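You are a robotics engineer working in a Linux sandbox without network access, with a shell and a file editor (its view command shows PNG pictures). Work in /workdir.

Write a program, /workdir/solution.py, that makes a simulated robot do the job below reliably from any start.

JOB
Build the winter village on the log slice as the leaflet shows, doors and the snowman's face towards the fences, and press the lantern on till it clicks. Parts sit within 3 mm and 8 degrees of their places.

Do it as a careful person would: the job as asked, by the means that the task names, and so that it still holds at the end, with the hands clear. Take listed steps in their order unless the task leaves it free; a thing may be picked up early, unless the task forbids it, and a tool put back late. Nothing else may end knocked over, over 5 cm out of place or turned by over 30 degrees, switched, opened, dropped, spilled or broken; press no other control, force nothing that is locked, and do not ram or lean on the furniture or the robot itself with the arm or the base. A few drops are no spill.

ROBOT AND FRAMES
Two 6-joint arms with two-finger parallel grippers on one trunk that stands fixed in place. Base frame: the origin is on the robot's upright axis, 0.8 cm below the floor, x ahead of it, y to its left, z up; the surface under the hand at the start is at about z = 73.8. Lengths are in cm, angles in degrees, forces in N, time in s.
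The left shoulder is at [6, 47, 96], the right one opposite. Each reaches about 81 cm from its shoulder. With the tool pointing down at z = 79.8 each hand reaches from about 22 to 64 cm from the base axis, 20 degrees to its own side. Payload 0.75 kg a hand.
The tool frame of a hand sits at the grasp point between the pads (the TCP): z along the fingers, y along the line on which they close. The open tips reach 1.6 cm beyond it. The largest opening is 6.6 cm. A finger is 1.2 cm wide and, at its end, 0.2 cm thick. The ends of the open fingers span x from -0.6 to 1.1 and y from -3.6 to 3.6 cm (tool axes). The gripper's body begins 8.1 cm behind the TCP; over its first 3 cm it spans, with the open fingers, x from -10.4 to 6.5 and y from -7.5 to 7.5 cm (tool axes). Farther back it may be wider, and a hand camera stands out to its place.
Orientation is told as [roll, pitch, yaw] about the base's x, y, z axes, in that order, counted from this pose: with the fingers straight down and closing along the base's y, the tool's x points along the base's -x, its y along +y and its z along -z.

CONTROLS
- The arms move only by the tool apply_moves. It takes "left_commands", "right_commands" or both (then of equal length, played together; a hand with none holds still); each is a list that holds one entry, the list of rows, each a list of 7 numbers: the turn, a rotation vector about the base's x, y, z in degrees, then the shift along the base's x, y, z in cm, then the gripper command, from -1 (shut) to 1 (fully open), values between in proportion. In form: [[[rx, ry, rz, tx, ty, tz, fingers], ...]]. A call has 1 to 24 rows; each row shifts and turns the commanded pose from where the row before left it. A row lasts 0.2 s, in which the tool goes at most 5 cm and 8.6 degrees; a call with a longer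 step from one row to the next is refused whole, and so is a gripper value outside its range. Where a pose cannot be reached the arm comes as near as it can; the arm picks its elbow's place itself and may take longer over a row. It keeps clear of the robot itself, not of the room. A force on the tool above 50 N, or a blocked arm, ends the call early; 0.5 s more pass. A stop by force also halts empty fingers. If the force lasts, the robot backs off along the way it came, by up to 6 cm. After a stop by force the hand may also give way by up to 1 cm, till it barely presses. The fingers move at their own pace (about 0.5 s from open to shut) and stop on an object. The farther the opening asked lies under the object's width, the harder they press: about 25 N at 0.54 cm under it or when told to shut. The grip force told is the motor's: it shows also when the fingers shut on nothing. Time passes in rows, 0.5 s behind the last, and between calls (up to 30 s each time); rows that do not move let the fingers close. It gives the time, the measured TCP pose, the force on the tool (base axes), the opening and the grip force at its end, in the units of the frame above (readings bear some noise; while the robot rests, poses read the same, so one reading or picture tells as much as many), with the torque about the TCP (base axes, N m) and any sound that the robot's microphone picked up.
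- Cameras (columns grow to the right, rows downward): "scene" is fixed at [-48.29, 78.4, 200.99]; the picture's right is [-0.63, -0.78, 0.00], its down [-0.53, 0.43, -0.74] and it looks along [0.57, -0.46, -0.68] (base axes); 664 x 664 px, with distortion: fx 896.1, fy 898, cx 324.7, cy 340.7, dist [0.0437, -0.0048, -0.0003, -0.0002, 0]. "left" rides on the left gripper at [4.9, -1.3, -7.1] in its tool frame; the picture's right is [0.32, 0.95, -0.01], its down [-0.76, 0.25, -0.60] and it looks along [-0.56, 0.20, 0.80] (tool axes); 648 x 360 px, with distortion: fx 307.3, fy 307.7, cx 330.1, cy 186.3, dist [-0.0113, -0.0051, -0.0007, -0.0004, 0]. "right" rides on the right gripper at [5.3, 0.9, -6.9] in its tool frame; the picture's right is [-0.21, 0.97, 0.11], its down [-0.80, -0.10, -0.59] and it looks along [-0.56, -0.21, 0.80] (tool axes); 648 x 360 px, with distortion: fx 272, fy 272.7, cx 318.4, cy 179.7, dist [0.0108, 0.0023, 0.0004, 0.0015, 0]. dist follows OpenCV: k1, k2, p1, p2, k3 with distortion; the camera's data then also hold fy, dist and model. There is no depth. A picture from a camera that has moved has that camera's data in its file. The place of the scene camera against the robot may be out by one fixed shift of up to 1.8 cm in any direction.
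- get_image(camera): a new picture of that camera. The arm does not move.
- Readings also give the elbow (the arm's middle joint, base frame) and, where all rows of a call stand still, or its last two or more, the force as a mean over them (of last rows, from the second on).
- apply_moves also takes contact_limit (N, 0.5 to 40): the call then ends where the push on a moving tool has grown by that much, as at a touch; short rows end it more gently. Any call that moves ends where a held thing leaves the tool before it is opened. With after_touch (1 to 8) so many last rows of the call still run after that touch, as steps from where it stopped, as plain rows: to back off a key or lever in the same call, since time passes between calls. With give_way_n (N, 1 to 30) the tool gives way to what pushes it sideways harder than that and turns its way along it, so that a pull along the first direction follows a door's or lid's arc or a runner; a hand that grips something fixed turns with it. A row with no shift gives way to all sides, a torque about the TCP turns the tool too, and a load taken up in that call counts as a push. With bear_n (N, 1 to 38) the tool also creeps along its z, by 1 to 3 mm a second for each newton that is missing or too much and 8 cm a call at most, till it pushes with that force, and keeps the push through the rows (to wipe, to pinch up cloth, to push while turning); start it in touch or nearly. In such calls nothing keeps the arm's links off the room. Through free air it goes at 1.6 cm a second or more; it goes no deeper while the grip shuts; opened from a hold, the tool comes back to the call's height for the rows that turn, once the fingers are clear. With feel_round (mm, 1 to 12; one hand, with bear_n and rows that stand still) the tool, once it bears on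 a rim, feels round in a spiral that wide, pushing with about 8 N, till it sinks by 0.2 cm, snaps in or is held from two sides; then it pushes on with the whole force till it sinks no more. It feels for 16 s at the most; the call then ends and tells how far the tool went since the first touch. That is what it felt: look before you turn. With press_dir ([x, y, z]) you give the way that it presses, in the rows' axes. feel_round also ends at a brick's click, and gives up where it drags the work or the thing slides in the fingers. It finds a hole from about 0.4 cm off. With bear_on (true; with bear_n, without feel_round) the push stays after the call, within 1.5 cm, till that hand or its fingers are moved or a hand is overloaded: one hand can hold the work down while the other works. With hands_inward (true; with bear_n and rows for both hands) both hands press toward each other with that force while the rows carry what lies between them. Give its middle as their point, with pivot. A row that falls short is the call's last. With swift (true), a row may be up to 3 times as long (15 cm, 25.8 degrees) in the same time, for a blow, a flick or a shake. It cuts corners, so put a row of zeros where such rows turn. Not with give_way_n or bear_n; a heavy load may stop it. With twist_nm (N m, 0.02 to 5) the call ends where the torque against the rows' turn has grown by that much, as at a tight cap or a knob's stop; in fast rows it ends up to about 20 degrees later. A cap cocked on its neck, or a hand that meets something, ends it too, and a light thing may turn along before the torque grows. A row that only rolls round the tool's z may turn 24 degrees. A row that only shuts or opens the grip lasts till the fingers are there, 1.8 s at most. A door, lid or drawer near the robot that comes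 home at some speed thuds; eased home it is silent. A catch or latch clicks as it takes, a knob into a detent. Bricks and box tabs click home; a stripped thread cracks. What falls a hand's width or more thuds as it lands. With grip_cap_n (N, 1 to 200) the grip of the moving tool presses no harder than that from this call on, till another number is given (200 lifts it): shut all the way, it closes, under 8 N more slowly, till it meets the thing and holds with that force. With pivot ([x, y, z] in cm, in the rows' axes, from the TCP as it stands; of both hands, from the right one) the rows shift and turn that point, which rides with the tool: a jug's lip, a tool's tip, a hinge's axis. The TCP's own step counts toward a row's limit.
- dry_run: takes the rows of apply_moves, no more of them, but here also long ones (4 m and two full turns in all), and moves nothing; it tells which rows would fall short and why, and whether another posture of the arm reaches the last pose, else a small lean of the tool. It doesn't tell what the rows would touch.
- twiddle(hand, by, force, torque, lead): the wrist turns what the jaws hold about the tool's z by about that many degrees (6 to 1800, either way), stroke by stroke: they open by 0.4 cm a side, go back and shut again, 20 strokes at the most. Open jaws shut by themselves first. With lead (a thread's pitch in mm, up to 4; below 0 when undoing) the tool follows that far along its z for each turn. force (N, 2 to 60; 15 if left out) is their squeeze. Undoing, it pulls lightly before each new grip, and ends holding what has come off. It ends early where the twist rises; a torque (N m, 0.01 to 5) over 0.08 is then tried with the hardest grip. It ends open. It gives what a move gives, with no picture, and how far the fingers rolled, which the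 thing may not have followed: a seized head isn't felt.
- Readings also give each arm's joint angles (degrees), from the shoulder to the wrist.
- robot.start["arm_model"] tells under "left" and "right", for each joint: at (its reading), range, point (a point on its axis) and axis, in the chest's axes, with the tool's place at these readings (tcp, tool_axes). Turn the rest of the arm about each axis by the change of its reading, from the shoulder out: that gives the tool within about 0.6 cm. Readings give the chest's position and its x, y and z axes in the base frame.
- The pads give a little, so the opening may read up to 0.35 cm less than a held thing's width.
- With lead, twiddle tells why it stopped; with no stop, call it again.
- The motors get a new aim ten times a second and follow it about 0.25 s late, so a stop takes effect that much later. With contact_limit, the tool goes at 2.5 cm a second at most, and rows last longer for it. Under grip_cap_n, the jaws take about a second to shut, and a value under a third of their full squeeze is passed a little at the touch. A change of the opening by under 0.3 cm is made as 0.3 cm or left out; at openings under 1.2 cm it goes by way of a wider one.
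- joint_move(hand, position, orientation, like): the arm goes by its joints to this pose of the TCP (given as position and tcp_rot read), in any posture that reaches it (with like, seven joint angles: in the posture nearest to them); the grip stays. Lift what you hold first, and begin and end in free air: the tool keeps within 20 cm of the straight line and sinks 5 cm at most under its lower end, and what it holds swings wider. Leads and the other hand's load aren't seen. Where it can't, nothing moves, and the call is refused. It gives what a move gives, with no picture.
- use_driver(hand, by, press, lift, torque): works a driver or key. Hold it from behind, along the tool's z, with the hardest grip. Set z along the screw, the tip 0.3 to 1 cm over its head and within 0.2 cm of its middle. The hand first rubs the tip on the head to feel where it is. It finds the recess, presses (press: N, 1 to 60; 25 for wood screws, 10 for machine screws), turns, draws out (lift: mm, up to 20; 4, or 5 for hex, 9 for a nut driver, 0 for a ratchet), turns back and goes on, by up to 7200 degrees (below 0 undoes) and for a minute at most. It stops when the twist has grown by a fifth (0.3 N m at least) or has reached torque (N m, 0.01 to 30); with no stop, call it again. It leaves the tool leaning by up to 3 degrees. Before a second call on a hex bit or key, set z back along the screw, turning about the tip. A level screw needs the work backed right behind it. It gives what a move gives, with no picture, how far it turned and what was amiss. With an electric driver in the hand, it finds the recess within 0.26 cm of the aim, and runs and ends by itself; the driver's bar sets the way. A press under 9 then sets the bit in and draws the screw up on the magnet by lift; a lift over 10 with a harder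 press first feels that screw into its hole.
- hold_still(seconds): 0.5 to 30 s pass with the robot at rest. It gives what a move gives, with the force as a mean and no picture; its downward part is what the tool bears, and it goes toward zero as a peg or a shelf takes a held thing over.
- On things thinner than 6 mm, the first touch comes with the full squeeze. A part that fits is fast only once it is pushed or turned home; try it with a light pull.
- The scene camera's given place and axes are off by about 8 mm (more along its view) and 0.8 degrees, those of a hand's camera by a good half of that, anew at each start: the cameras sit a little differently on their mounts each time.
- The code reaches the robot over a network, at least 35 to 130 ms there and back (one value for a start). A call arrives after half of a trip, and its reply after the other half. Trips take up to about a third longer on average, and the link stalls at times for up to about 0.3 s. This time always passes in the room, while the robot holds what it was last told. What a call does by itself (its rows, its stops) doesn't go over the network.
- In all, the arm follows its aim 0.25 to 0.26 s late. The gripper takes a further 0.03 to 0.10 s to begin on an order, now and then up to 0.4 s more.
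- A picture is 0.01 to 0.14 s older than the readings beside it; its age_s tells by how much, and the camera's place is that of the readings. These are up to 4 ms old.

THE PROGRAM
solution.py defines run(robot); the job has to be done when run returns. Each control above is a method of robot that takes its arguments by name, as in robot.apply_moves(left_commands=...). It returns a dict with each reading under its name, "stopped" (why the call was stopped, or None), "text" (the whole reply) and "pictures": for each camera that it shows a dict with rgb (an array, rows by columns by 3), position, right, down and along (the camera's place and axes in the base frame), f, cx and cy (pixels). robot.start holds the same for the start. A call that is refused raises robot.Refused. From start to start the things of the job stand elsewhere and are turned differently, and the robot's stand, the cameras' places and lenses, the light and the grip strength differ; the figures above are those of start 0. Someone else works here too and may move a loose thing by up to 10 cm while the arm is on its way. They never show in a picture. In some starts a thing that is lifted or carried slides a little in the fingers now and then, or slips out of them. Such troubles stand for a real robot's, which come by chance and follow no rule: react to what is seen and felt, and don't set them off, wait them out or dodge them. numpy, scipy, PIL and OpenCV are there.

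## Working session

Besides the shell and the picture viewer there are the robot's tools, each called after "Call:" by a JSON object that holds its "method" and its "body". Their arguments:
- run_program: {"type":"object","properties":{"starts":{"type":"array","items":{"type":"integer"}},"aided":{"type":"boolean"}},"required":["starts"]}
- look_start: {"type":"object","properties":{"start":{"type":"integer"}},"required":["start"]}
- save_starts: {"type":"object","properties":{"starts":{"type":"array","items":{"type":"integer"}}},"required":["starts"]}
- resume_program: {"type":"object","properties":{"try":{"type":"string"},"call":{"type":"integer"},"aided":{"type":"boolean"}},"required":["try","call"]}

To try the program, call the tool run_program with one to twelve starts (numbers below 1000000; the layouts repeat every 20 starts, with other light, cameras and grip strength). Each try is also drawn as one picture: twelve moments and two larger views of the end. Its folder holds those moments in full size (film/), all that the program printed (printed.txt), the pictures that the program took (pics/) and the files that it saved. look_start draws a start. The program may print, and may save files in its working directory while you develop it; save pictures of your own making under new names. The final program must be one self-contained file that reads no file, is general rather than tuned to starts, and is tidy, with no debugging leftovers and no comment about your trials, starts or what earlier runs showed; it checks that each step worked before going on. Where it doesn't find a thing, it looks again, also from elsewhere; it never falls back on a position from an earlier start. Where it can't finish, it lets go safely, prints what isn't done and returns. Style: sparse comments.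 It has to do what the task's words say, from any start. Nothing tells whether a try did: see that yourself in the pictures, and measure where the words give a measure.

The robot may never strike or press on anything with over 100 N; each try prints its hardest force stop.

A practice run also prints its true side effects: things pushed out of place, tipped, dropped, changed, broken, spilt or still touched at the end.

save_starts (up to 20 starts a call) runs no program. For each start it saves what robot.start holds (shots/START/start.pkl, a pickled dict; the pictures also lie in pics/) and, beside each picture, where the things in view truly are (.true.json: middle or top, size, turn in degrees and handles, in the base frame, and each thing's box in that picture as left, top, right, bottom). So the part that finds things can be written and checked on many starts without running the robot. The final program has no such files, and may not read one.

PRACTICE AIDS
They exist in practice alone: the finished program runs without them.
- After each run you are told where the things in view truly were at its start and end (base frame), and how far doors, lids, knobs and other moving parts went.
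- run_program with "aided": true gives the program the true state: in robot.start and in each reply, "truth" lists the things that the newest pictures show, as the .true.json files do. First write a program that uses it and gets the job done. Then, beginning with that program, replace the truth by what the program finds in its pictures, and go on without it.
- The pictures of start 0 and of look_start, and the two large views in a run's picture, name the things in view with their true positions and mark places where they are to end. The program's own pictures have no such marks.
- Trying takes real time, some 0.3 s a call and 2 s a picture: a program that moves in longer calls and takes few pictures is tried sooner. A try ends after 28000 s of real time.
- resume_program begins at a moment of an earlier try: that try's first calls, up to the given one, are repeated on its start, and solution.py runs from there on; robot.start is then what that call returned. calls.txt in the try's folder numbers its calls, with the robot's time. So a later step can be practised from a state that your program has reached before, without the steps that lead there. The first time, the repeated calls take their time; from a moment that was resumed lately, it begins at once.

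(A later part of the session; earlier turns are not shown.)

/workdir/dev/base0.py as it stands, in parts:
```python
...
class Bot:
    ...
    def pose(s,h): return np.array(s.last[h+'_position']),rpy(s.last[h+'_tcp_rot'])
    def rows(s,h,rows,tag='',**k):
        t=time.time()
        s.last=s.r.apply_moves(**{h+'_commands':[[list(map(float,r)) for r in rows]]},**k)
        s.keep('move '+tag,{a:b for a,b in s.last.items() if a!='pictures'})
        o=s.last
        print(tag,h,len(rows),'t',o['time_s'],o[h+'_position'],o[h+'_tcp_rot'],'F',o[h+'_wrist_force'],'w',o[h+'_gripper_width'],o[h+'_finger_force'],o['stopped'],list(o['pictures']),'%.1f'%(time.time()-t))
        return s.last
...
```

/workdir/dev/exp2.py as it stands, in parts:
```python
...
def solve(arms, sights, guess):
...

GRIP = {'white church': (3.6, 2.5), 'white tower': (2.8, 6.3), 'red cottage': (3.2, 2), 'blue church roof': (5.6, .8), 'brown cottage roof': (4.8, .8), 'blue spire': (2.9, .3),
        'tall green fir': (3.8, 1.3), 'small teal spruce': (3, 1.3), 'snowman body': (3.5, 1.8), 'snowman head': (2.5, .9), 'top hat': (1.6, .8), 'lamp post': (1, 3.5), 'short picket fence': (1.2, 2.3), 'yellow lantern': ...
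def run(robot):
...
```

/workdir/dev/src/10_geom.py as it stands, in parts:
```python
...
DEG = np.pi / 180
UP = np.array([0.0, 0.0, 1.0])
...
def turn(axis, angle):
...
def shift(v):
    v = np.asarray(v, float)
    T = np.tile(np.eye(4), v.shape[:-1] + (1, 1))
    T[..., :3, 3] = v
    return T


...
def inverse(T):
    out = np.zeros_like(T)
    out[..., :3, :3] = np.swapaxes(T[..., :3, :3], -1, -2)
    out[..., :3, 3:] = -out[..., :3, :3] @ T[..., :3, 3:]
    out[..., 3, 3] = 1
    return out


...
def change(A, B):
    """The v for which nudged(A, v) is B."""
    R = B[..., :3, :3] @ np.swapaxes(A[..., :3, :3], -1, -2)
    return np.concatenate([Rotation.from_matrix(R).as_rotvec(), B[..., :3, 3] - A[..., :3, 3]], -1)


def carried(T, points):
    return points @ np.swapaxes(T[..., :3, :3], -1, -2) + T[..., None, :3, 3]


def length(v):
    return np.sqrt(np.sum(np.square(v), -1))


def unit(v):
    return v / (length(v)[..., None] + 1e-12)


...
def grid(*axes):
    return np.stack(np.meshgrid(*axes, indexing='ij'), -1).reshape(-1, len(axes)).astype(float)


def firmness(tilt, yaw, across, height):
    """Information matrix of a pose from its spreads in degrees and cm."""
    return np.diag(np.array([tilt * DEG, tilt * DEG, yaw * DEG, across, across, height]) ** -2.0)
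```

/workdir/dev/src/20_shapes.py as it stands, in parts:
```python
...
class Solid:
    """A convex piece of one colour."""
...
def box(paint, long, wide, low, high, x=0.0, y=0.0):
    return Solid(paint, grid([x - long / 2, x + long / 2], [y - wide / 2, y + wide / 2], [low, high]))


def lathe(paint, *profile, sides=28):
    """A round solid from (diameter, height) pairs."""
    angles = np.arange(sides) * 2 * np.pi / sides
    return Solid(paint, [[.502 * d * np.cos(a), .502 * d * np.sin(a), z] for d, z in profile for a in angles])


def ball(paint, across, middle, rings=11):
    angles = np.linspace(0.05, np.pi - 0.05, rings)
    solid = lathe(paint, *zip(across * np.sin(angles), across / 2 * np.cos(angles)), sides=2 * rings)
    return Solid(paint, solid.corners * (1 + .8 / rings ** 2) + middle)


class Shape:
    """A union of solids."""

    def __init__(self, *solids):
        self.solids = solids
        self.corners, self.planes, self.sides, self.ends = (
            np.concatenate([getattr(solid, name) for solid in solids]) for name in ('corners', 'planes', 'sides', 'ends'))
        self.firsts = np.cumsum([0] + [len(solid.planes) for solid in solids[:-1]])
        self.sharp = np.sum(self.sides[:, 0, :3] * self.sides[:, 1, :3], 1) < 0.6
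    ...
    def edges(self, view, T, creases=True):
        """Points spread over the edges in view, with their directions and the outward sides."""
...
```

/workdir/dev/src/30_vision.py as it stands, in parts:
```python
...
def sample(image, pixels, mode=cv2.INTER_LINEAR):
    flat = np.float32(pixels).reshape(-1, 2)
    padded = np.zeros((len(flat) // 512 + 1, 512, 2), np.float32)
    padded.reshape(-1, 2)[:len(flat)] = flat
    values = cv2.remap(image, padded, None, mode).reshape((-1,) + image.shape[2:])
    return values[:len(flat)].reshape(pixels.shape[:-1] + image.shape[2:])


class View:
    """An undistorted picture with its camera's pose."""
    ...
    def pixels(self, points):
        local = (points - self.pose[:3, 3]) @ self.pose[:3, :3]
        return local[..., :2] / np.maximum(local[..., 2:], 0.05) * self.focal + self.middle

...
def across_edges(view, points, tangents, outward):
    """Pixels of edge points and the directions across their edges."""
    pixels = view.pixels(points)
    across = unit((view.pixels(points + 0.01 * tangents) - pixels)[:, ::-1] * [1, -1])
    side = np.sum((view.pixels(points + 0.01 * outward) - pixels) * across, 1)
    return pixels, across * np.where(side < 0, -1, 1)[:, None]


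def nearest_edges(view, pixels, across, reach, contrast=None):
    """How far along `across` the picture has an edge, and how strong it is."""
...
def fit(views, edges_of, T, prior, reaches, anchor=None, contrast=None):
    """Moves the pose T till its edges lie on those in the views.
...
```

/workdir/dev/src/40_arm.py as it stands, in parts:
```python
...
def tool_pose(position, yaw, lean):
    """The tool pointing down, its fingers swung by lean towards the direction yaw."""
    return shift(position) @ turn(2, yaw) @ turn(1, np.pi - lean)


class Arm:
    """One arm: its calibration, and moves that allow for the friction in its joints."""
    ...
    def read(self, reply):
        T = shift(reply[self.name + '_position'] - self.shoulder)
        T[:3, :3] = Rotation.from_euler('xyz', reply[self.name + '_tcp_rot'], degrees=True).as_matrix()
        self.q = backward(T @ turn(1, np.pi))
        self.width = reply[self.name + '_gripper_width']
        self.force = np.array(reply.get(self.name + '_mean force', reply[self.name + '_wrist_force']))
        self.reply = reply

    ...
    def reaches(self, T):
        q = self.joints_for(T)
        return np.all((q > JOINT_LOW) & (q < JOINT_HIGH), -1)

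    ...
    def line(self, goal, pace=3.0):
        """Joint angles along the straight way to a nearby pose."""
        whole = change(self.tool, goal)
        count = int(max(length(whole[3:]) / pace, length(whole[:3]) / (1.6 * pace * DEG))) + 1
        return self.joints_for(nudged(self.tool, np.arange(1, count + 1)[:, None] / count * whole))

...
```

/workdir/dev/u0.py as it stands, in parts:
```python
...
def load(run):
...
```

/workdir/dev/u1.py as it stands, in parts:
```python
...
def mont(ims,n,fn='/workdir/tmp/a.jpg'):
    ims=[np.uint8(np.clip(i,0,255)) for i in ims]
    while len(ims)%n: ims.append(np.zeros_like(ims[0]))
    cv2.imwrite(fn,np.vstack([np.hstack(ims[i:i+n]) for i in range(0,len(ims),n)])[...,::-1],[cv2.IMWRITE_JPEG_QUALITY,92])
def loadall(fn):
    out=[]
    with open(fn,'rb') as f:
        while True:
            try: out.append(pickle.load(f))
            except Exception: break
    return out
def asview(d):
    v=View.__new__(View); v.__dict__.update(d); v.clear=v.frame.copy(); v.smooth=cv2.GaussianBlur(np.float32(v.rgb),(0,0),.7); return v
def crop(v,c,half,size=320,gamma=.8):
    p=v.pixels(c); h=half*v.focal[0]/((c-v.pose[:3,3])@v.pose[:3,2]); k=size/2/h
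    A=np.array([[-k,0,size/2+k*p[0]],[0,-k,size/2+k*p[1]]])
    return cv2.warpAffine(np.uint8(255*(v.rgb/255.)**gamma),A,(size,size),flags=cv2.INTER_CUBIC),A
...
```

View /workdir/tmp/a.jpg

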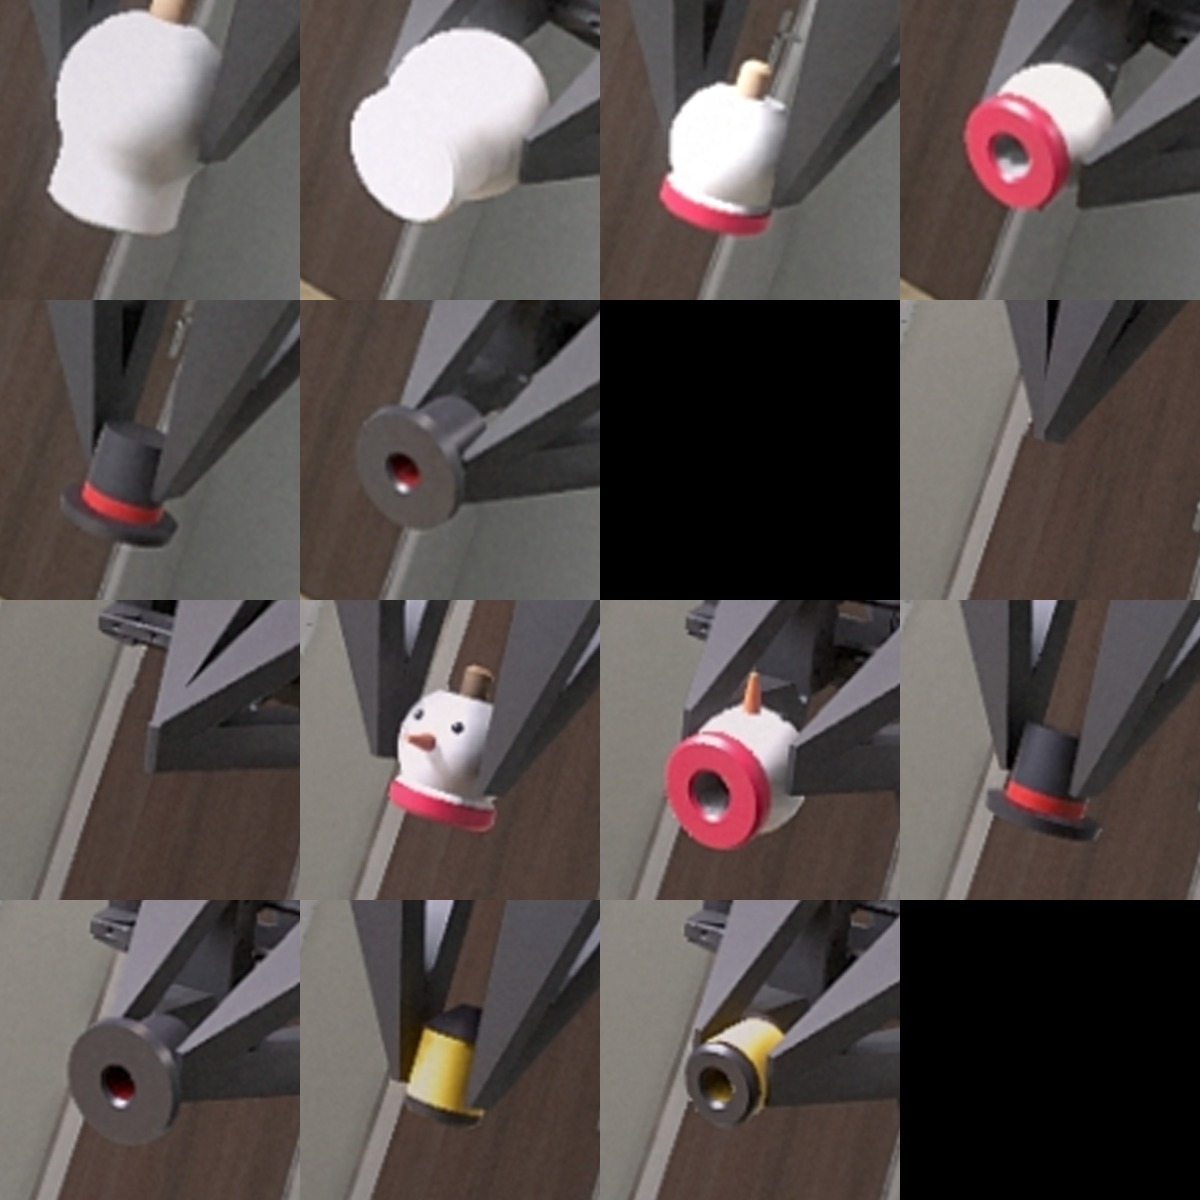

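```bash
cd /workdir && python3 -c "
exec(open('dev/u1.py').read())
V=[asview(d) for d in loadall(f'runs/008_start6/shots.pkl')]
def g(n,tag,i,z,h): 
    v=[v for v in V if v.tag==tag and n in v.name][i]; return crop(v,carried(v.P,np.array([[0,0,z]]))[0],h,370)[0]
mont([g('fence','mat',0,2,3.6),g('fence','mat',1,2,3.6),g('post','mat',1,3.3,3.8),g('post','under',0,3,3.8),
g('fir','under',0,4.2,5),g('spruce','under',0,3.3,4),g('spire','under',0,2.5,3),g('church roof','mat',1,1.5,3.8),
g('white church','mat',1,2.5,4),g('tower','mat',1,4.6,5.5),g('red cottage','mat',1,2.2,3.6),g('lantern','mat',1,1.3,2)],4)
"
```

```text
(no output)
```

View /workdir/tmp/a.jpg

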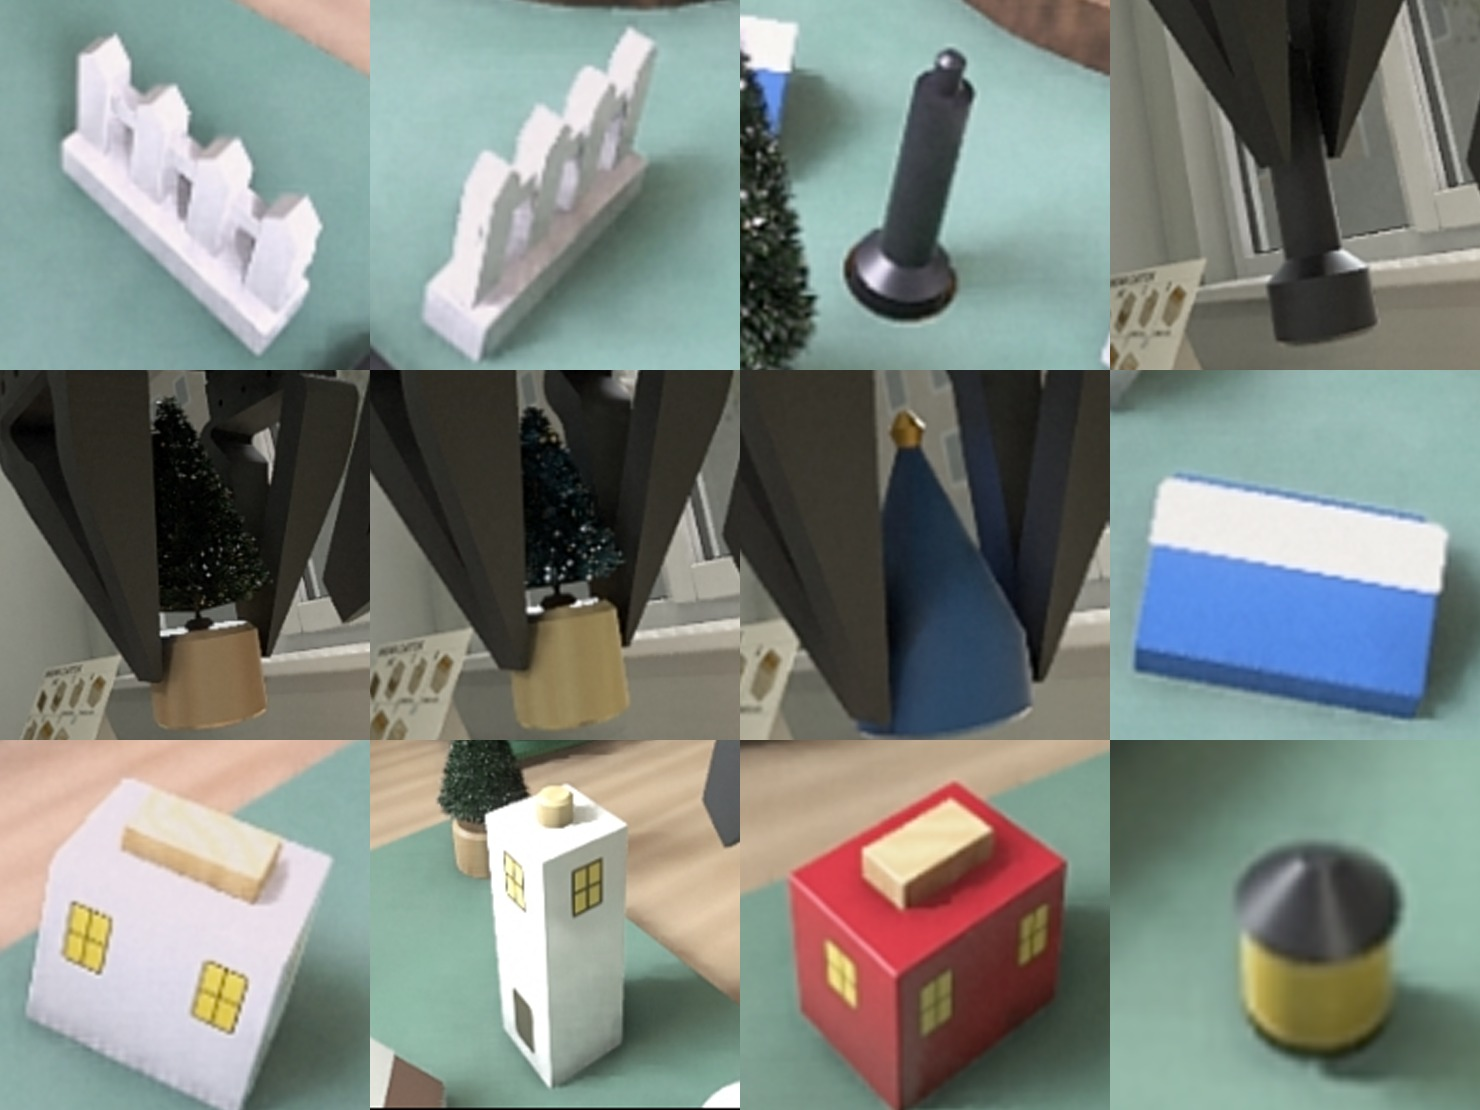

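```bash
cd /workdir && cat > dev/dims.py <<'EOF'
exec(open('dev/u1.py').read())
from scipy.spatial import cKDTree
RealSolid=Solid
class Raw:
    def __init__(s,paint,c): s.paint=paint; s.corners=np.array(c,float)
def gable(paint,long,*profile): return Solid(paint,[[a*long/2,b*w/2,z] for w,z in profile for a in(-1,1) for b in(-1,1)])
def globe(paint,d,zc,lo,hi):
    a=np.linspace(np.arcsin(np.clip(2*(lo-zc)/d,-.999,1)),np.arcsin(np.clip(2*(hi-zc)/d,-1,.999)),9); return lathe(paint,*zip(1.004*d*np.cos(a),zc+d/2*np.sin(a)))
M={
'white church':(lambda l,w,h,tl,tw,H:[box('white',l,w,0,h),box('wood',tl,tw,h-.1,H)],[5,3.6,4.4,2.8,1.2,5.1]),
'red cottage':(lambda l,w,h,tl,tw,H:[box('red',l,w,0,h),box('wood',tl,tw,h-.1,H)],[4.2,3.2,3.8,2.3,1.1,4.5]),
'white tower':(lambda l,h,d,H:[box('white',l,l,0,h),lathe('wood',(d,h-.1),(d,H))],[2.8,8.5,1,9.2]),
'blue church roof':(lambda l,w,e,H,sw,sz,sl:[gable('blue',l,(w,0),(w,e),(sw-.06,sz)),gable('white',sl,(sw,sz),(.02,H))],[5.6,4.4,1,3,1.6,2.3,5.6]),
'brown cottage roof':(lambda l,w,e,H,sw,sz,sl:[gable('brown',l,(w,0),(w,e),(sw-.06,sz)),gable('white',sl,(sw,sz),(.02,H))],[4.8,4,1,3,1.5,2.3,4.8]),
'blue spire':(lambda d,h,t,H,b:[lathe('blue',(d,0),(d,h),(t,H)),globe('yellow',b,4.7,4.4,5)],[2.9,1.2,.25,4.5,.55]),
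'tall green fir':(lambda d,h,c,z,t,H:[lathe('wood',(d-.15,0),(d,.1),(d,h)),lathe('fir',(c,z),(t,H))],[3.1,2.4,3.7,3.1,.6,8.8]),
'small teal spruce':(lambda d,h,c,z,t,H:[lathe('wood',(d-.15,0),(d,.1),(d,h)),lathe('teal',(c,z),(t,H))],[2.5,2.4,2.8,2.9,.5,6.8]),
'snowman body':(lambda f,d,zc,h,p,H:[lathe('white',(f,0),(f,1.6)),globe('white',d,zc,1.2,h),lathe('wood',(p,h-.1),(p,H))],[2.7,3.5,2.4,4,.8,4.7]),
'snowman head':(lambda f,s,d,zc,h,p,H:[lathe('red',(f,0),(f,s)),globe('white',d,zc,.4,h),lathe('wood',(p,h-.1),(p,H))],[2.3,.4,2.5,1.35,2.45,.6,3.1]),
'top hat':(lambda f,s,b,bz,d,H:[lathe('black',(f,0),(f,s)),lathe('red',(b,.1),(b,bz)),lathe('black',(d,.2),(d,H))],[2.4,.25,1.7,.65,1.6,1.8]),
'lamp post':(lambda f,a,b,d,h,p,H:[lathe('black',(f,0),(f,a),(d,b)),lathe('black',(d,1),(d,h)),lathe('black',(p,h-.1),(p,H-.1),(p-.2,H))],[2.1,1.2,1.6,1.2,5.9,.6,6.6]),
'yellow lantern':(lambda f,a,d,h,c,H:[lathe('black',(f,0),(f,a)),lathe('yellow',(d,.1),(d,h)),lathe('black',(c,h),(.2,H))],[1.7,.25,1.6,1.8,1.7,2.6]),
'short picket fence':(lambda l,w,h,pitch,pw,t,e,H,r0,r1:[box('white',l,w,0,h),box('white',4.2,.4,r0,r1)]+[Solid('white',[[k*pitch+x,y,z] for x,z in[(-pw/2,h-.1),(pw/2,h-.1),(-pw/2,e),(pw/2,e),(0,H)] for y in(-t/2,t/2)]) for k in(-1.5,-.5,.5,1.5)],[5.6,1.4,1,1.45,.9,.6,3.6,4.2,2.4,3]),
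}
V={s:[asview(d) for d in loadall(f'runs/008_start{s}/shots.pkl')] for s in (6,11)}
bad={(11,'white church'),(6,'snowman body'),(11,'yellow lantern')}
def raw(f,p):
    global Solid; Solid=Raw; r=np.concatenate([s.corners for s in f(*p)]); Solid=RealSolid; return r
ims=[];poses={}
for name,(f,p0) in M.items():
    p=np.array(p0,float); sh=Shape(*f(*p)); groups=[]
    for s in V:
        U=[v for v in V[s] if v.name==name]
        if (s,name) in bad:
            if 'lantern' in name: continue
            lg=U[0].S; d=[[-3.6,-1.8,0],[-5.6,.4,0]][s==6]
            U=[v for v in U if v.tag=='mat']
            for v in U: v.P=shift(d)@v.P@turn(2,(-17 if s==11 else 0)*DEG)
        A=[v for v in U if v.tag in('mat','above','open')]; P=A[0].P
        if 'head' in name: P=P@shift([0,.35,0])
        T,_,met=fit(A,sh.edges,P,firmness(.2,3,.5,.15),[12,8,6,4,3,2,2]); groups+=[[v,T,firmness(.25,.25,.06,.06),T] for v in A]; poses[s,name]=T
        for v in U:
            if v.tag=='under':
                T2,_,m=fit([v],sh.edges,v.P@inverse(A[0].P)@T,firmness(3,3,.25,.25),[16,12,8,6,4,3,2,2])
                if m>.5: groups.append([v,T2,firmness(3,3,.25,.25),T2])
    for it,reach in enumerate([4,3,3,2,2,2]):
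        sh=Shape(*f(*p)); r0=raw(f,p); D=np.stack([(raw(f,p+e*1e-3)-r0)*1e3 for e in np.eye(len(p))],-1); tree=cKDTree(r0)
        Hs=np.eye(len(p))/.1**2; b=(np.array(p0)-p)/.1**2; mets=[]
        for g in groups:
            v,T,prior,anchor=g; T,_,met=fit([v],sh.edges,T,prior,[reach,2],anchor); g[1]=T; mets.append(met)
            pts,tan,out=sh.edges(v,T); px,ac=across_edges(v,pts,tan,out); gap,st=nearest_edges(v,px,ac,reach); loc=carried(inverse(T),pts)
            e0=sh.ends[:,0]; dv=sh.ends[:,1]-e0; t=np.clip(((loc[:,None]-e0)*dv).sum(-1)/(dv*dv).sum(-1),0,1); k=length(e0+t[...,None]*dv-loc[:,None]).argmin(1); t=t[np.arange(len(k)),k][:,None,None]
            dP=D[tree.query(sh.ends[k,0])[1]]*(1-t)+D[tree.query(sh.ends[k,1])[1]]*t
            depth=(pts-v.pose[:3,3])@v.pose[:3,2]; pull=np.c_[ac*v.focal,-np.sum(ac*(px-v.middle),1)]@v.pose[:3,:3].T/depth[:,None]
            Jp=np.einsum('ni,nij->nj',pull@T[:3,:3],dP); Jt=np.c_[np.cross(pts-T[:3,3],pull),pull]; w=np.clip((st-2)/8,0,1)/(1+(gap/(reach/3))**2)
            C=np.linalg.inv(Jt.T*w@Jt+prior); B=Jp.T*w@Jt; Hs+=Jp.T*w@Jp-B@C@B.T; b+=Jp.T*w@gap-B@C@(Jt.T*w@gap+prior@change(T,anchor))
        p=p+np.linalg.solve(Hs,b)
    print(name,p,'met',np.array(mets).round(1))
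    sh=Shape(*f(*p))
    for g in (groups[0],groups[-2]):
        v,T=g[:2]; H=sh.corners[:,2].max(); im,A=crop(v,carried(T,np.array([[0,0,H/2]]))[0],length(sh.corners-[0,0,H/2]).max()*1.1,214)
        for q in v.pixels(sh.edges(v,T)[0])@A[:,:2].T+A[:,2]: cv2.circle(im,tuple(np.rint(q).astype(int).tolist()),0,(255,0,255))
        ims.append(im)
mont(ims,7); pickle.dump(poses,open('tmp/poses008.pkl','wb'))
EOF
python3 dev/dims.py
```

```text
white church [4.98 3.57 4.4  2.93 1.56 5.09] met [0.7 0.8 0.8 0.8 0.8 0.9 0.7 0.8 0.2 0.2 0.1 0.1]
red cottage [4.17 3.18 3.79 2.18 1.17 4.49] met [0.9 0.9 0.9 0.9 0.9 0.9 0.8 0.9 0.8 0.9 0.9 0.9 0.9 0.9 0.8 0.9]
white tower [2.79 8.43 1.01 9.14] met [0.9 0.9 0.9 0.9 0.9 0.9 0.9 0.8 0.8 0.9 0.9 0.9 0.9 0.9 0.8 0.9]
blue church roof [5.6  4.4  0.88 3.05 1.67 2.25 5.72] met [0.9 0.8 1.  1.  1.  1.  0.8 0.8 1.  0.9 1.  1.  0.9 1.  0.8 0.8]
brown cottage roof [4.79 3.99 0.91 3.05 1.54 2.24 4.91] met [0.8 0.9 0.9 0.8 0.9 0.8 0.8 0.8 0.9 0.8 0.9 0.9 0.9 1.  0.8 0.8]
blue spire [2.87 1.09 0.28 4.52 0.54] met [0.9 0.9 0.9 0.9 0.8 0.7 0.7 0.7 0.9 0.8 0.8 0.9 0.8 0.7 0.7 0.7]
tall green fir [3.03 2.58 3.83 3.35 0.53 8.88] met [0.7 0.7 0.6 0.7 0.5 0.5 0.7 0.7 0.7 0.6 0.6 0.5 0.6]
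small teal spruce [2.43 2.52 2.84 3.02 0.44 6.81] met [0.7 0.7 0.7 0.7 0.6 0.6 0.5 0.7 0.7 0.7 0.6 0.6 0.5 0.5 0.6]
snowman body [2.57 3.51 2.3  3.92 0.8  4.6 ] met [0.2 0.  0.1 0.  0.8 0.8 0.9 0.7 0.8 0.8 0.6 0.6]
snowman head [2.14 0.43 2.5  1.34 2.41 0.6  2.94] met [0.8 0.8 0.8 0.8 0.9 0.9 0.8 0.8 0.7 0.7 0.8 0.8 0.8 0.8 0.7 0.7]
top hat [2.41 0.07 1.59 0.51 1.62 1.7 ] met [0.9 0.8 0.7 0.8 0.9 0.9 0.5 0.7 0.9 0.8 0.9 0.9 0.9 0.8 0.5 0.7]
lamp post [2.14 1.16 1.6  1.2  5.82 0.58 6.61] met [0.7 0.6 0.6 0.7 0.8 0.8 0.6 0.7 0.6 0.6 0.8 0.7 0.8 0.7]
yellow lantern [1.55 0.08 1.56 1.64 1.82 2.44] met [0.8 0.8 0.9 0.9 0.9 0.8 0.6 0.6]
short picket fence [5.6  1.41 0.99 1.54 0.84 0.59 3.81 4.34 2.72 3.29] met [0.8 0.9 0.7 0.8 0.7 0.8 0.6 0.7 0.7 0.7 0.8 0.9 0.8 0.8 0.6]
```

View /workdir/tmp/a.jpg

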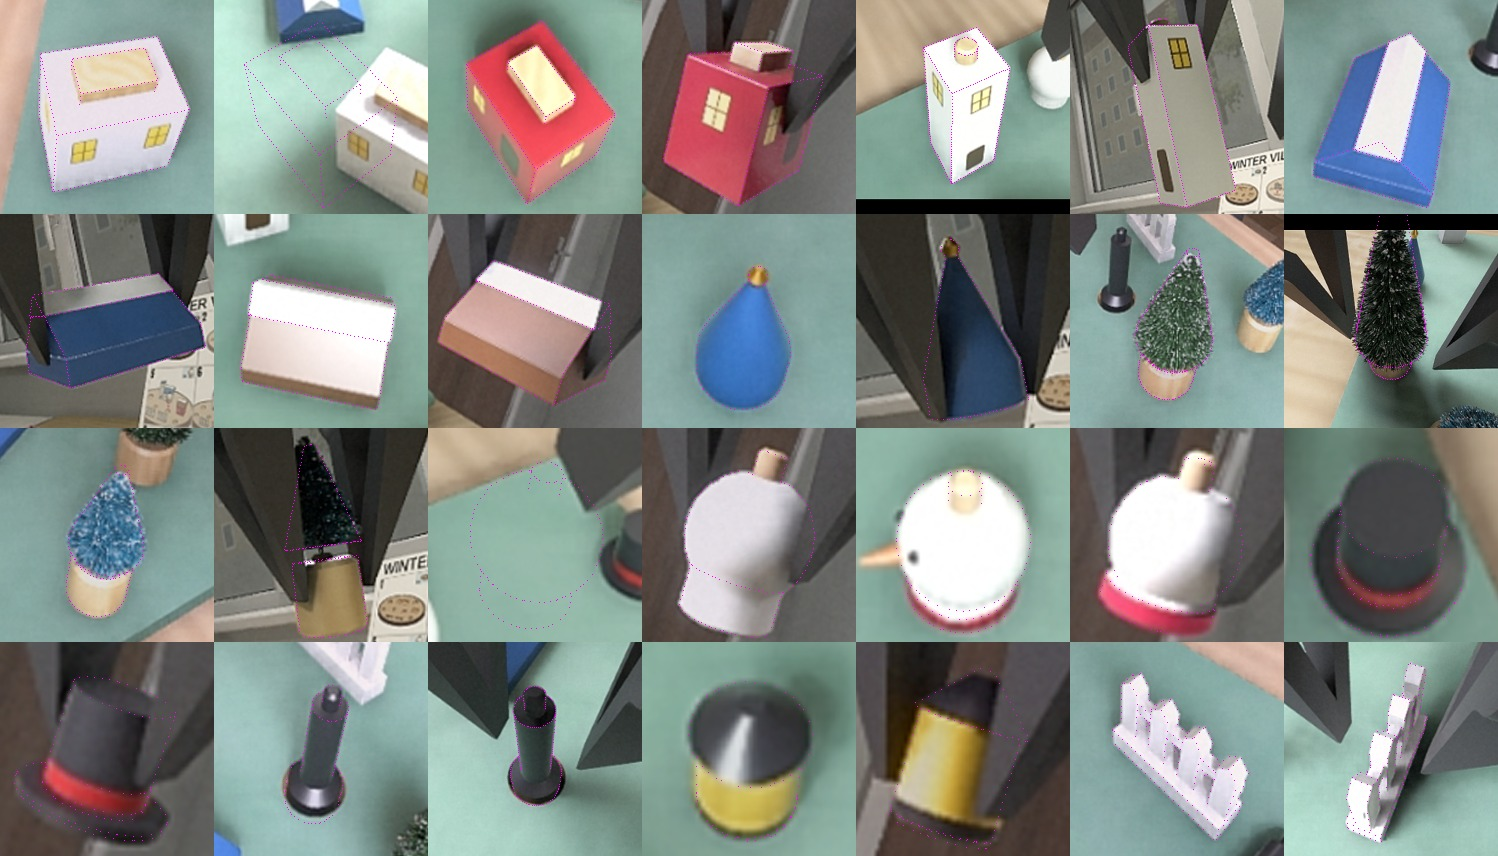

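```bash
cd /workdir && cat > dev/decal.py <<'EOF'
exec(open('dev/dims.py').read().split('ims=[];poses')[0])
poses=pickle.load(open('tmp/poses008.pkl','rb')); rows=[]
for name,(l,w,h) in {'white church':(5,3.6,4.4),'red cottage':(4.2,3.2,3.8),'white tower':(2.8,2.8,8.5)}.items():
    f,p=M[name]; sh=Shape(*f(*p)); C=[]
    for s in V:
        A=[v for v in V[s] if v.name==name and v.tag=='mat']; T=fit(A,sh.edges,A[0].P,firmness(.2,3,.5,.15),[12,8,6,4,3,2,2])[0]
        C+=[(v,fit([v],sh.edges,T,firmness(.25,.25,.06,.06),[3,2])[0]) for v in A]
    row=[]
    for k in range(4):
        a,b=(l,w) if k%2==0 else (w,l); g=grid(np.arange(h,0,-.025),np.arange(-a/2,a/2,.025)); P=carried(turn(2,k*np.pi/2),np.c_[g[:,1],np.full(len(g),-b/2),g[:,0]]); n=turn(2,k*np.pi/2)[:3,1]*-1
        v,T=max(C,key=lambda c:unit(c[0].pose[:3,3]-carried(c[1],P).mean(0))@c[1][:3,:3]@n)
        im=sample(v.rgb,v.pixels(carried(T,P))).reshape(len(np.arange(h,0,-.025)),-1,3).copy(); im[::-40,::4]=(0,0,255); c=im.shape[1]//2; im[::4,c%40::40]=(0,0,255); row+=[im,im[:,:6]*0]
    rows.append(np.hstack(row))
W=np.zeros((345,1250,3),np.uint8); W[:rows[0].shape[0],:rows[0].shape[1]]=rows[0]; W[185:185+rows[1].shape[0],:rows[1].shape[1]]=rows[1]; W[:rows[2].shape[0],750:750+rows[2].shape[1]]=rows[2]; mont([W],1)
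for (s,name),T in poses.items():
    if (s,name) in bad: continue
    v=[v for v in V[s] if v.name==name][0]; print(s,name[:12],(inverse(v.P)@T)[:3,3],end=' | ')
v=[v for v in V[6] if v.name=='snowman head'][0]; T=poses[6,'snowman head']; print(v.pixels(carried(T,np.array([[0,0,1.4],[0,-2,1.4]]))))
EOF
python3 dev/decal.py
```

```text
6 white church [ 0.05  0.09 -0.08] | 6 red cottage [-0.    0.09 -0.04] | 11 red cottage [-0.13  0.19 -0.02] | 6 white tower [ 0.12 -0.04 -0.11] | 11 white tower [-0.09  0.27 -0.11] | 6 blue church  [-0.    0.05 -0.11] | 11 blue church  [-0.23 -0.07 -0.1 ] | 6 brown cottag [ 0.05  0.05 -0.03] | 11 brown cottag [ 0.11 -0.19 -0.03] | 6 blue spire [ 0.03  0.07 -0.13] | 11 blue spire [-0.05 -0.34 -0.  ] | 6 tall green f [ 0.07 -0.06  0.15] | 11 tall green f [-0.24  0.01  0.18] | 6 small teal s [ 0.01 -0.09  0.09] | 11 small teal s [-0.24  0.17  0.22] | 11 snowman body [-0.22 -0.24 -0.05] | 6 snowman head [0.09 0.44 0.1 ] | 11 snowman head [-0.17  0.48  0.13] | 6 top hat [-0.12  0.1   0.07] | 11 top hat [-0.26  0.16  0.08] | 6 lamp post [-0.01 -0.07 -0.09] | 11 lamp post [ 0.15 -0.11 -0.1 ] | 6 yellow lante [-0.07 -0.2  -0.06] | 6 short picket [ 0.02 -0.01  0.1 ] | 11 short picket [0.03 0.19 0.08] | [[324.07  83.81]
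 [352.86  76.78]]
```

View /workdir/tmp/a.jpg

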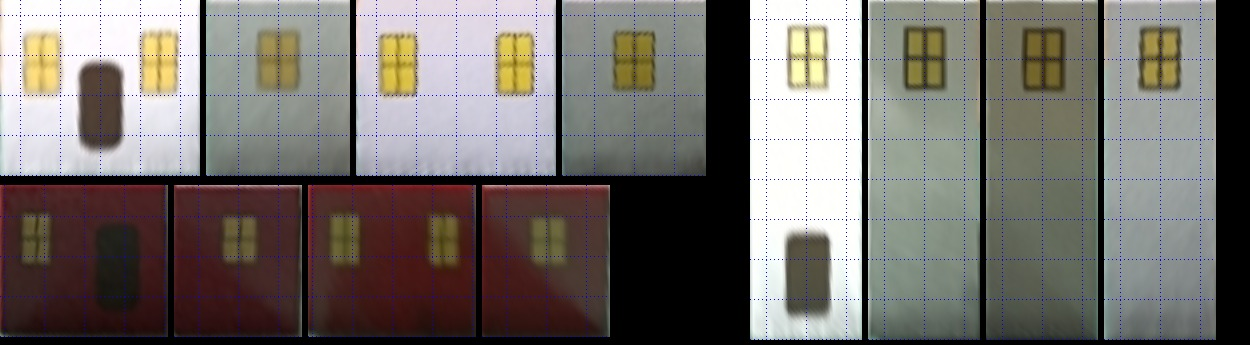

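```bash
cd /workdir && cat > dev/reach.py <<'EOF'
exec(open('dev/u1.py').read())
class R: pass
for s in range(20):
    r=R(); r.start=pickle.load(open(f'shots/{s}/start.pkl','rb')); arms=[Arm(r,n) for n in('left','right')]
    tr=[t for f in glob.glob(f'shots/{s}/pics/*.true.json') for t in (lambda j:j if isinstance(j,list) else j['things'])(json.load(open(f)))]
    lg=[t for t in tr if t['name']=='log slice'][0]; S=shift([*lg['centre'][:2],lg['foot_top_z'][1]])@turn(2,lg['yaw']*DEG); out=[]
    for n,p,dirs in [('roof',(.4,6,3.9),(0,180)),('church',(.4,6,2),(0,180)),('churchL',(.4,6,2),(90,270)),('tower',(-4,6,6),(0,90,180,270)),('cott',(10.5,.5,1.5),(0,90,180,270)),('fence',(-5,-8.2,2),(0,180)),('fence',(2.8,-8.2,2),(0,180)),('fir',(7.8,7.2,1),range(0,360,10))]:
        b=[]
        for a in arms:
            g=grid(dirs,np.arange(-60,61,2)); ok=a.reaches(S@tool_pose(np.array(p),g[:,0]*DEG,g[:,1]*DEG)@shift([-.43,0,-1.6])); b.append('%2d'%abs(g[ok,1]).min() if ok.any() else '--')
        out.append(n+' '+'/'.join(b))
    print('%2d'%s,np.array(lg['centre'][:2]),int(lg['yaw']),*out)
EOF
python3 dev/reach.py
```

```text
 0 [45.   4.1] -90 roof 10/30 church 10/30 churchL  8/38 tower  0/46 cott 22/ 0 fence  0/12 fence  0/ 0 fir 24/ 8
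 1 [46.9  3.2] -73 roof 10/-- church 10/-- churchL 18/34 tower  0/46 cott 30/ 0 fence  0/ 6 fence  0/ 0 fir 30/20
 2 [44.1 12.2] -86 roof  0/-- church  0/-- churchL  0/-- tower  0/-- cott  0/10 fence  0/34 fence  0/10 fir  6/28
 3 [40.9 11.7] -101 roof  0/32 church  0/32 churchL  0/-- tower  0/48 cott  0/ 0 fence  0/32 fence  0/ 8 fir  0/10
 4 [51.6  2.9] -100 roof --/42 church --/44 churchL 30/-- tower 20/-- cott 48/ 0 fence  0/24 fence  0/ 2 fir 42/16
 5 [49.9  8.7] -103 roof 28/50 church 30/58 churchL 10/-- tower  6/-- cott 14/ 6 fence  0/40 fence  0/14 fir 24/22
 6 [45.5 -2.6] -80 roof 22/20 church 22/20 churchL --/12 tower 12/24 cott 46/ 0 fence  0/ 0 fence  6/ 0 fir 44/ 2
 7 [49.9 12.6] -105 roof 12/-- church 12/-- churchL  4/-- tower  0/-- cott  4/14 fence  0/-- fence  0/26 fir 16/30
 8 [ 39.5 -12.5] -105 roof --/ 0 church --/ 0 churchL --/ 0 tower 40/ 0 cott --/ 0 fence  0/ 0 fence 18/ 0 fir --/ 0
 9 [45.7 16. ] -68 roof  0/-- church  0/-- churchL  0/-- tower  0/-- cott  0/32 fence  0/-- fence  0/32 fir  2/--
10 [44.1  8.3] -70 roof  0/-- church  0/-- churchL  0/52 tower  0/-- cott 12/ 6 fence  0/16 fence  0/ 0 fir 12/28
11 [39.8 10.3] -95 roof  0/30 church  0/30 churchL  0/-- tower  0/44 cott  0/ 0 fence  0/24 fence  0/ 2 fir  2/10
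12 [45.   4.4] -86 roof  8/36 church  6/38 churchL  8/38 tower  0/-- cott 22/ 0 fence  0/12 fence  0/ 0 fir 24/12
13 [46.2 -2.4] -57 roof 14/-- church 14/-- churchL --/16 tower  2/20 cott 44/ 0 fence  0/ 0 fence 18/ 0 fir 38/16
14 [54.9  3.6] -87 roof --/-- church --/-- churchL 48/-- tower 26/-- cott --/14 fence  0/34 fence  6/10 fir --/34
15 [47.6 -3.7] -81 roof 32/26 church 32/26 churchL --/16 tower 20/26 cott --/ 0 fence  0/ 0 fence 12/ 0 fir --/ 6
16 [47.1 13.2] -95 roof  0/-- church  0/-- churchL  0/-- tower  0/-- cott  0/14 fence  0/52 fence  0/20 fir 10/30
17 [44.3 18.7] -97 roof  0/-- church  0/-- churchL  0/-- tower  0/-- cott  0/22 fence  0/-- fence  0/32 fir  0/38
18 [45.6  8.9] -70 roof  0/-- church  0/-- churchL  0/-- tower  0/-- cott 14/10 fence  0/22 fence  0/ 0 fir 14/32
19 [49.9  3.2] -99 roof --/36 church --/38 churchL 24/-- tower 16/54 cott 40/ 0 fence  0/22 fence  0/ 0 fir 36/12
```

```bash
cd /workdir && python3 - <<'EOF'
exec(open('dev/u1.py').read())
class R: pass
c=[]
for s in range(20):
    r=R(); r.start=pickle.load(open(f'shots/{s}/start.pkl','rb')); v=View(r.start['pictures']['scene'])
    for n in('left','right'):
        T=Arm(r,n).tool; p=carried(T,np.array([[0,0,-10.]]))[0]; q=v.pixels(p); d=(v.pose[:3,3]-p)
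        if 90<q.min() and q.max()<570: c.append((v.focal[0]/length(d),unit(d)@T[:3,:3],s,n,v,T,p))
c.sort(key=lambda x:-x[0]*(1-x[1][2]**2)); ims=[]
for k,d,s,n,v,T,p in c[:5]+[max(c,key=lambda x:abs(x[1][0]))]:
    print(s,n,round(k,1),d); im,A=crop(v,p,17,430,.6); B=box('',16.9,15,-11.1,-8.1,-1.95)
    for e in B.ends:
        q=np.rint(v.pixels(carried(T,e))@A[:,:2].T+A[:,2]).astype(int); cv2.line(im,tuple(q[0].tolist()),tuple(q[1].tolist()),(255,0,0))
    ims.append(im[::-1,::-1])
mont(ims,3)
EOF
```

```text
5 left 11.2 [ 0.23  0.91 -0.35]
10 right 11.5 [ 0.81 -0.38 -0.45]
2 left 9.6 [ 0.14  0.94 -0.29]
6 left 10.2 [ 0.03  0.9  -0.43]
15 left 8.8 [-0.07  0.95 -0.29]
10 right 11.5 [ 0.81 -0.38 -0.45]
```

View /workdir/tmp/a.jpg

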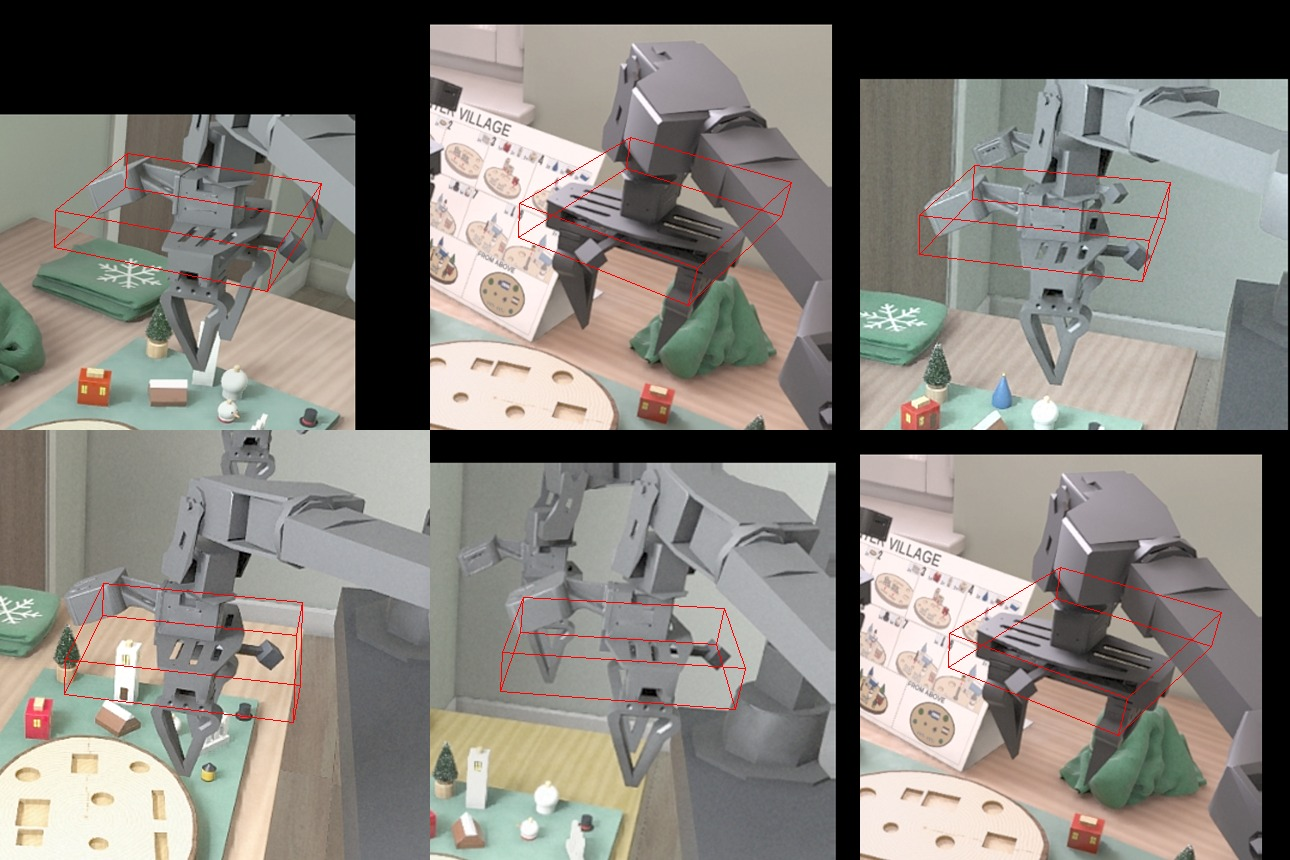

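```bash
cd /workdir && cat > dev/src/25_parts.py <<'EOF'


# ---------------------------------------------------------------- the kit

def house(paint, long, wide, high, tenon, door, windows):
    """Door and windows are (wall, place along it, width, bottom, top); wall 0 faces -y."""
    solids = [box(paint, long, wide, 0, high), tenon]
    for colour, (wall, x, across, low, top) in [('door', door)] + [('window', window) for window in windows]:
        pane = box(colour, across, 0.1, low, top, x, 0.045 - (long if wall % 2 else wide) / 2)
        solids.append(Solid(colour, carried(turn(2, wall * np.pi / 2), pane.corners)))
    return Shape(*solids)


def gable(paint, long, *profile):
    return Solid(paint, [[x * long / 2, y * wide / 2, z] for wide, z in profile for x in (-1, 1) for y in (-1, 1)])


def roof(paint, long, wide):
    return Shape(gable(paint, long, (wide, 0), (wide, .9), (.36 * wide, 2.25)),
                 gable('white', long + .11, (.38 * wide, 2.25), (.02, 3.05)))


def tree(paint, foot, crown, low, high):
    return Shape(lathe('wood', (foot - .16, 0), (foot, .1), (foot, 2.55)), lathe(paint, (crown, low), (.15 * crown, high)))


def picket(x):
    return Solid('white', carried(shift([x, 0, 0]) @ turn(2, np.pi / 2), gable('white', .6, (.84, .9), (.84, 3.8), (0, 4.3)).corners))


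def face():
    nose = lathe('carrot', (.44, 1.1), (.08, 2.0), sides=8).corners
    eye = globe('black', .24, 0, -1, 1, sides=8).corners
    return [Solid('carrot', carried(shift(1.45 * UP) @ turn(0, np.pi / 2), nose)),
            Solid('black', eye + [-.42, -1.08, 1.85]), Solid('black', eye + [.42, -1.08, 1.85])]


SHAPES = {
    'fence': Shape(box('white', 5.6, 1.4, 0, 1), box('white', 4.6, .56, 2.7, 3.3), *map(picket, (-2.31, -.77, .77, 2.31))),
    'cottage': house('red', 4.19, 3.19, 3.8, box('wood', 2.18, 1.18, 3.7, 4.5), (0, .82, 1.05, .68, 2.8),
                     [(wall, x, .78, 1.82, 3.08) for wall, x in ((0, -1.23), (1, 0), (2, -1.23), (2, 1.23), (3, 0))]),
    'church': house('white', 4.99, 3.59, 4.4, box('wood', 2.95, 1.57, 4.3, 5.1), (0, 0, 1.1, .65, 2.85),
                    [(wall, x, .95, 2, 3.55) for wall in (0, 2) for x in (-1.47, 1.47)]
                    + [(wall, 0, 1.05, 2.15, 3.65) for wall in (1, 3)]),
    'tower': house('white', 2.8, 2.8, 8.5, lathe('wood', (1, 8.4), (1, 9.2)), (0, 0, 1.1, .62, 2.7),
                   [(wall, 0, 1.05, 6.25, 7.8) for wall in range(4)]),
    'spire': Shape(lathe('blue', (2.88, 0), (2.88, 1.1), (.28, 4.52)), globe('yellow', .54, 4.7, 4.4, 5, sides=8)),
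    'brown roof': roof('brown', 4.8, 4),
    'blue roof': roof('blue', 5.6, 4.4),
    'snowman body': Shape(lathe('white', (2.45, 0), (2.59, .1), (2.59, 1.6)), globe('white', 3.5, 2.37, 1.1, 4),
                          lathe('wood', (.8, 3.9), (.8, 4.6), (.65, 4.7))),
    'snowman head': Shape(lathe('red', (2, 0), (2.18, .1), (2.18, .42), (2, .52)), globe('white', 2.5, 1.4, .4, 2.48),
                          lathe('wood', (.6, 2.4), (.6, 2.97), (.45, 3.07)), *face()),
    'hat': Shape(lathe('black', (2.3, 0), (2.41, .07), (2.41, .16), (2.3, .22)), lathe('red', (1.63, .1), (1.63, .6)),
                 lathe('black', (1.56, .2), (1.63, 1.78))),
    'lamp post': Shape(lathe('black', (1.96, 0), (2.11, .1), (2.11, 1.2), (1.2, 1.6)), lathe('black', (1.2, 1), (1.2, 5.82)),
                       lathe('black', (.6, 5.7), (.6, 6.5), (.4, 6.6))),
    'lantern': Shape(lathe('black', (1.45, 0), (1.6, .08), (1.6, .2)), lathe('yellow', (1.57, .1), (1.57, 1.73)),
                     lathe('black', (1.82, 1.72), (.2, 2.52))),
    'spruce': tree('teal', 2.42, 2.85, 3.05, 6.8),
    'fir': tree('fir', 3.02, 3.8, 3.35, 8.85),
}
EOF
python3 - <<'EOF'
s=open('/workdir/dev/src/20_shapes.py').read()
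a=s.index('def ball(');b=s.index('class Shape')
s=s[:a]+'''def globe(paint, across, middle, low, high, sides=28):
    """A ball, cut off at two heights."""
    angles = np.linspace(*np.arcsin(np.clip(np.subtract([low, high], middle) * 2 / across, -.99, .99)), sides // 3 + 2)
    return lathe(paint, *zip(1.003 * across * np.cos(angles), middle + across / 2 * np.sin(angles)), sides=sides)


'''+s[b:]
open('/workdir/dev/src/20_shapes.py','w').write(s)
EOF
cat >> dev/u1.py <<'EOF'
NAMES={'white church':'church','white tower':'tower','red cottage':'cottage','blue church roof':'blue roof','brown cottage roof':'brown roof','blue spire':'spire','tall green fir':'fir','small teal spruce':'spruce','snowman body':'snowman body','snowman head':'snowman head','top hat':'hat','lamp post':'lamp post','short picket fence':'fence','yellow lantern':'lantern'}
def overlay(v,sh,T,size=300,zoom=1.1,draw=True,gamma=.8):
    H=sh.corners[:,2].max(); im,A=crop(v,carried(T,np.array([[0,0,H/2]]))[0],length(sh.corners-[0,0,H/2]).max()*zoom,size,gamma)
    if draw:
        for q in v.pixels(sh.edges(v,T)[0])@A[:,:2].T+A[:,2]: cv2.circle(im,tuple(np.rint(q).astype(int).tolist()),0,(255,0,255))
    return im
EOF
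python3 - <<'EOF'
exec(open('/workdir/dev/u1.py').read())
poses=pickle.load(open('tmp/poses008.pkl','rb')); ims=[]
for s,name,idx in ((6,'short picket fence',(2,4)),(11,'short picket fence',(0,1,2)),(6,'snowman head',(0,2)),(11,'snowman head',(0,2)),(6,'top hat',(5,))):
    V=[asview(d) for d in loadall(f'runs/008_start{s}/shots.pkl') if d['name']==name]; sh=SHAPES[NAMES[name]]
    T=fit(V[:6],sh.edges,poses[s,name],firmness(.2,5,.2,.2),[4,3,2,2])[0]
    for i in idx: ims.append(overlay(V[i],sh,T,gamma=1.6 if 'hat' not in name else .6))
mont(ims,5)
EOF
```

```text
(no output)
```

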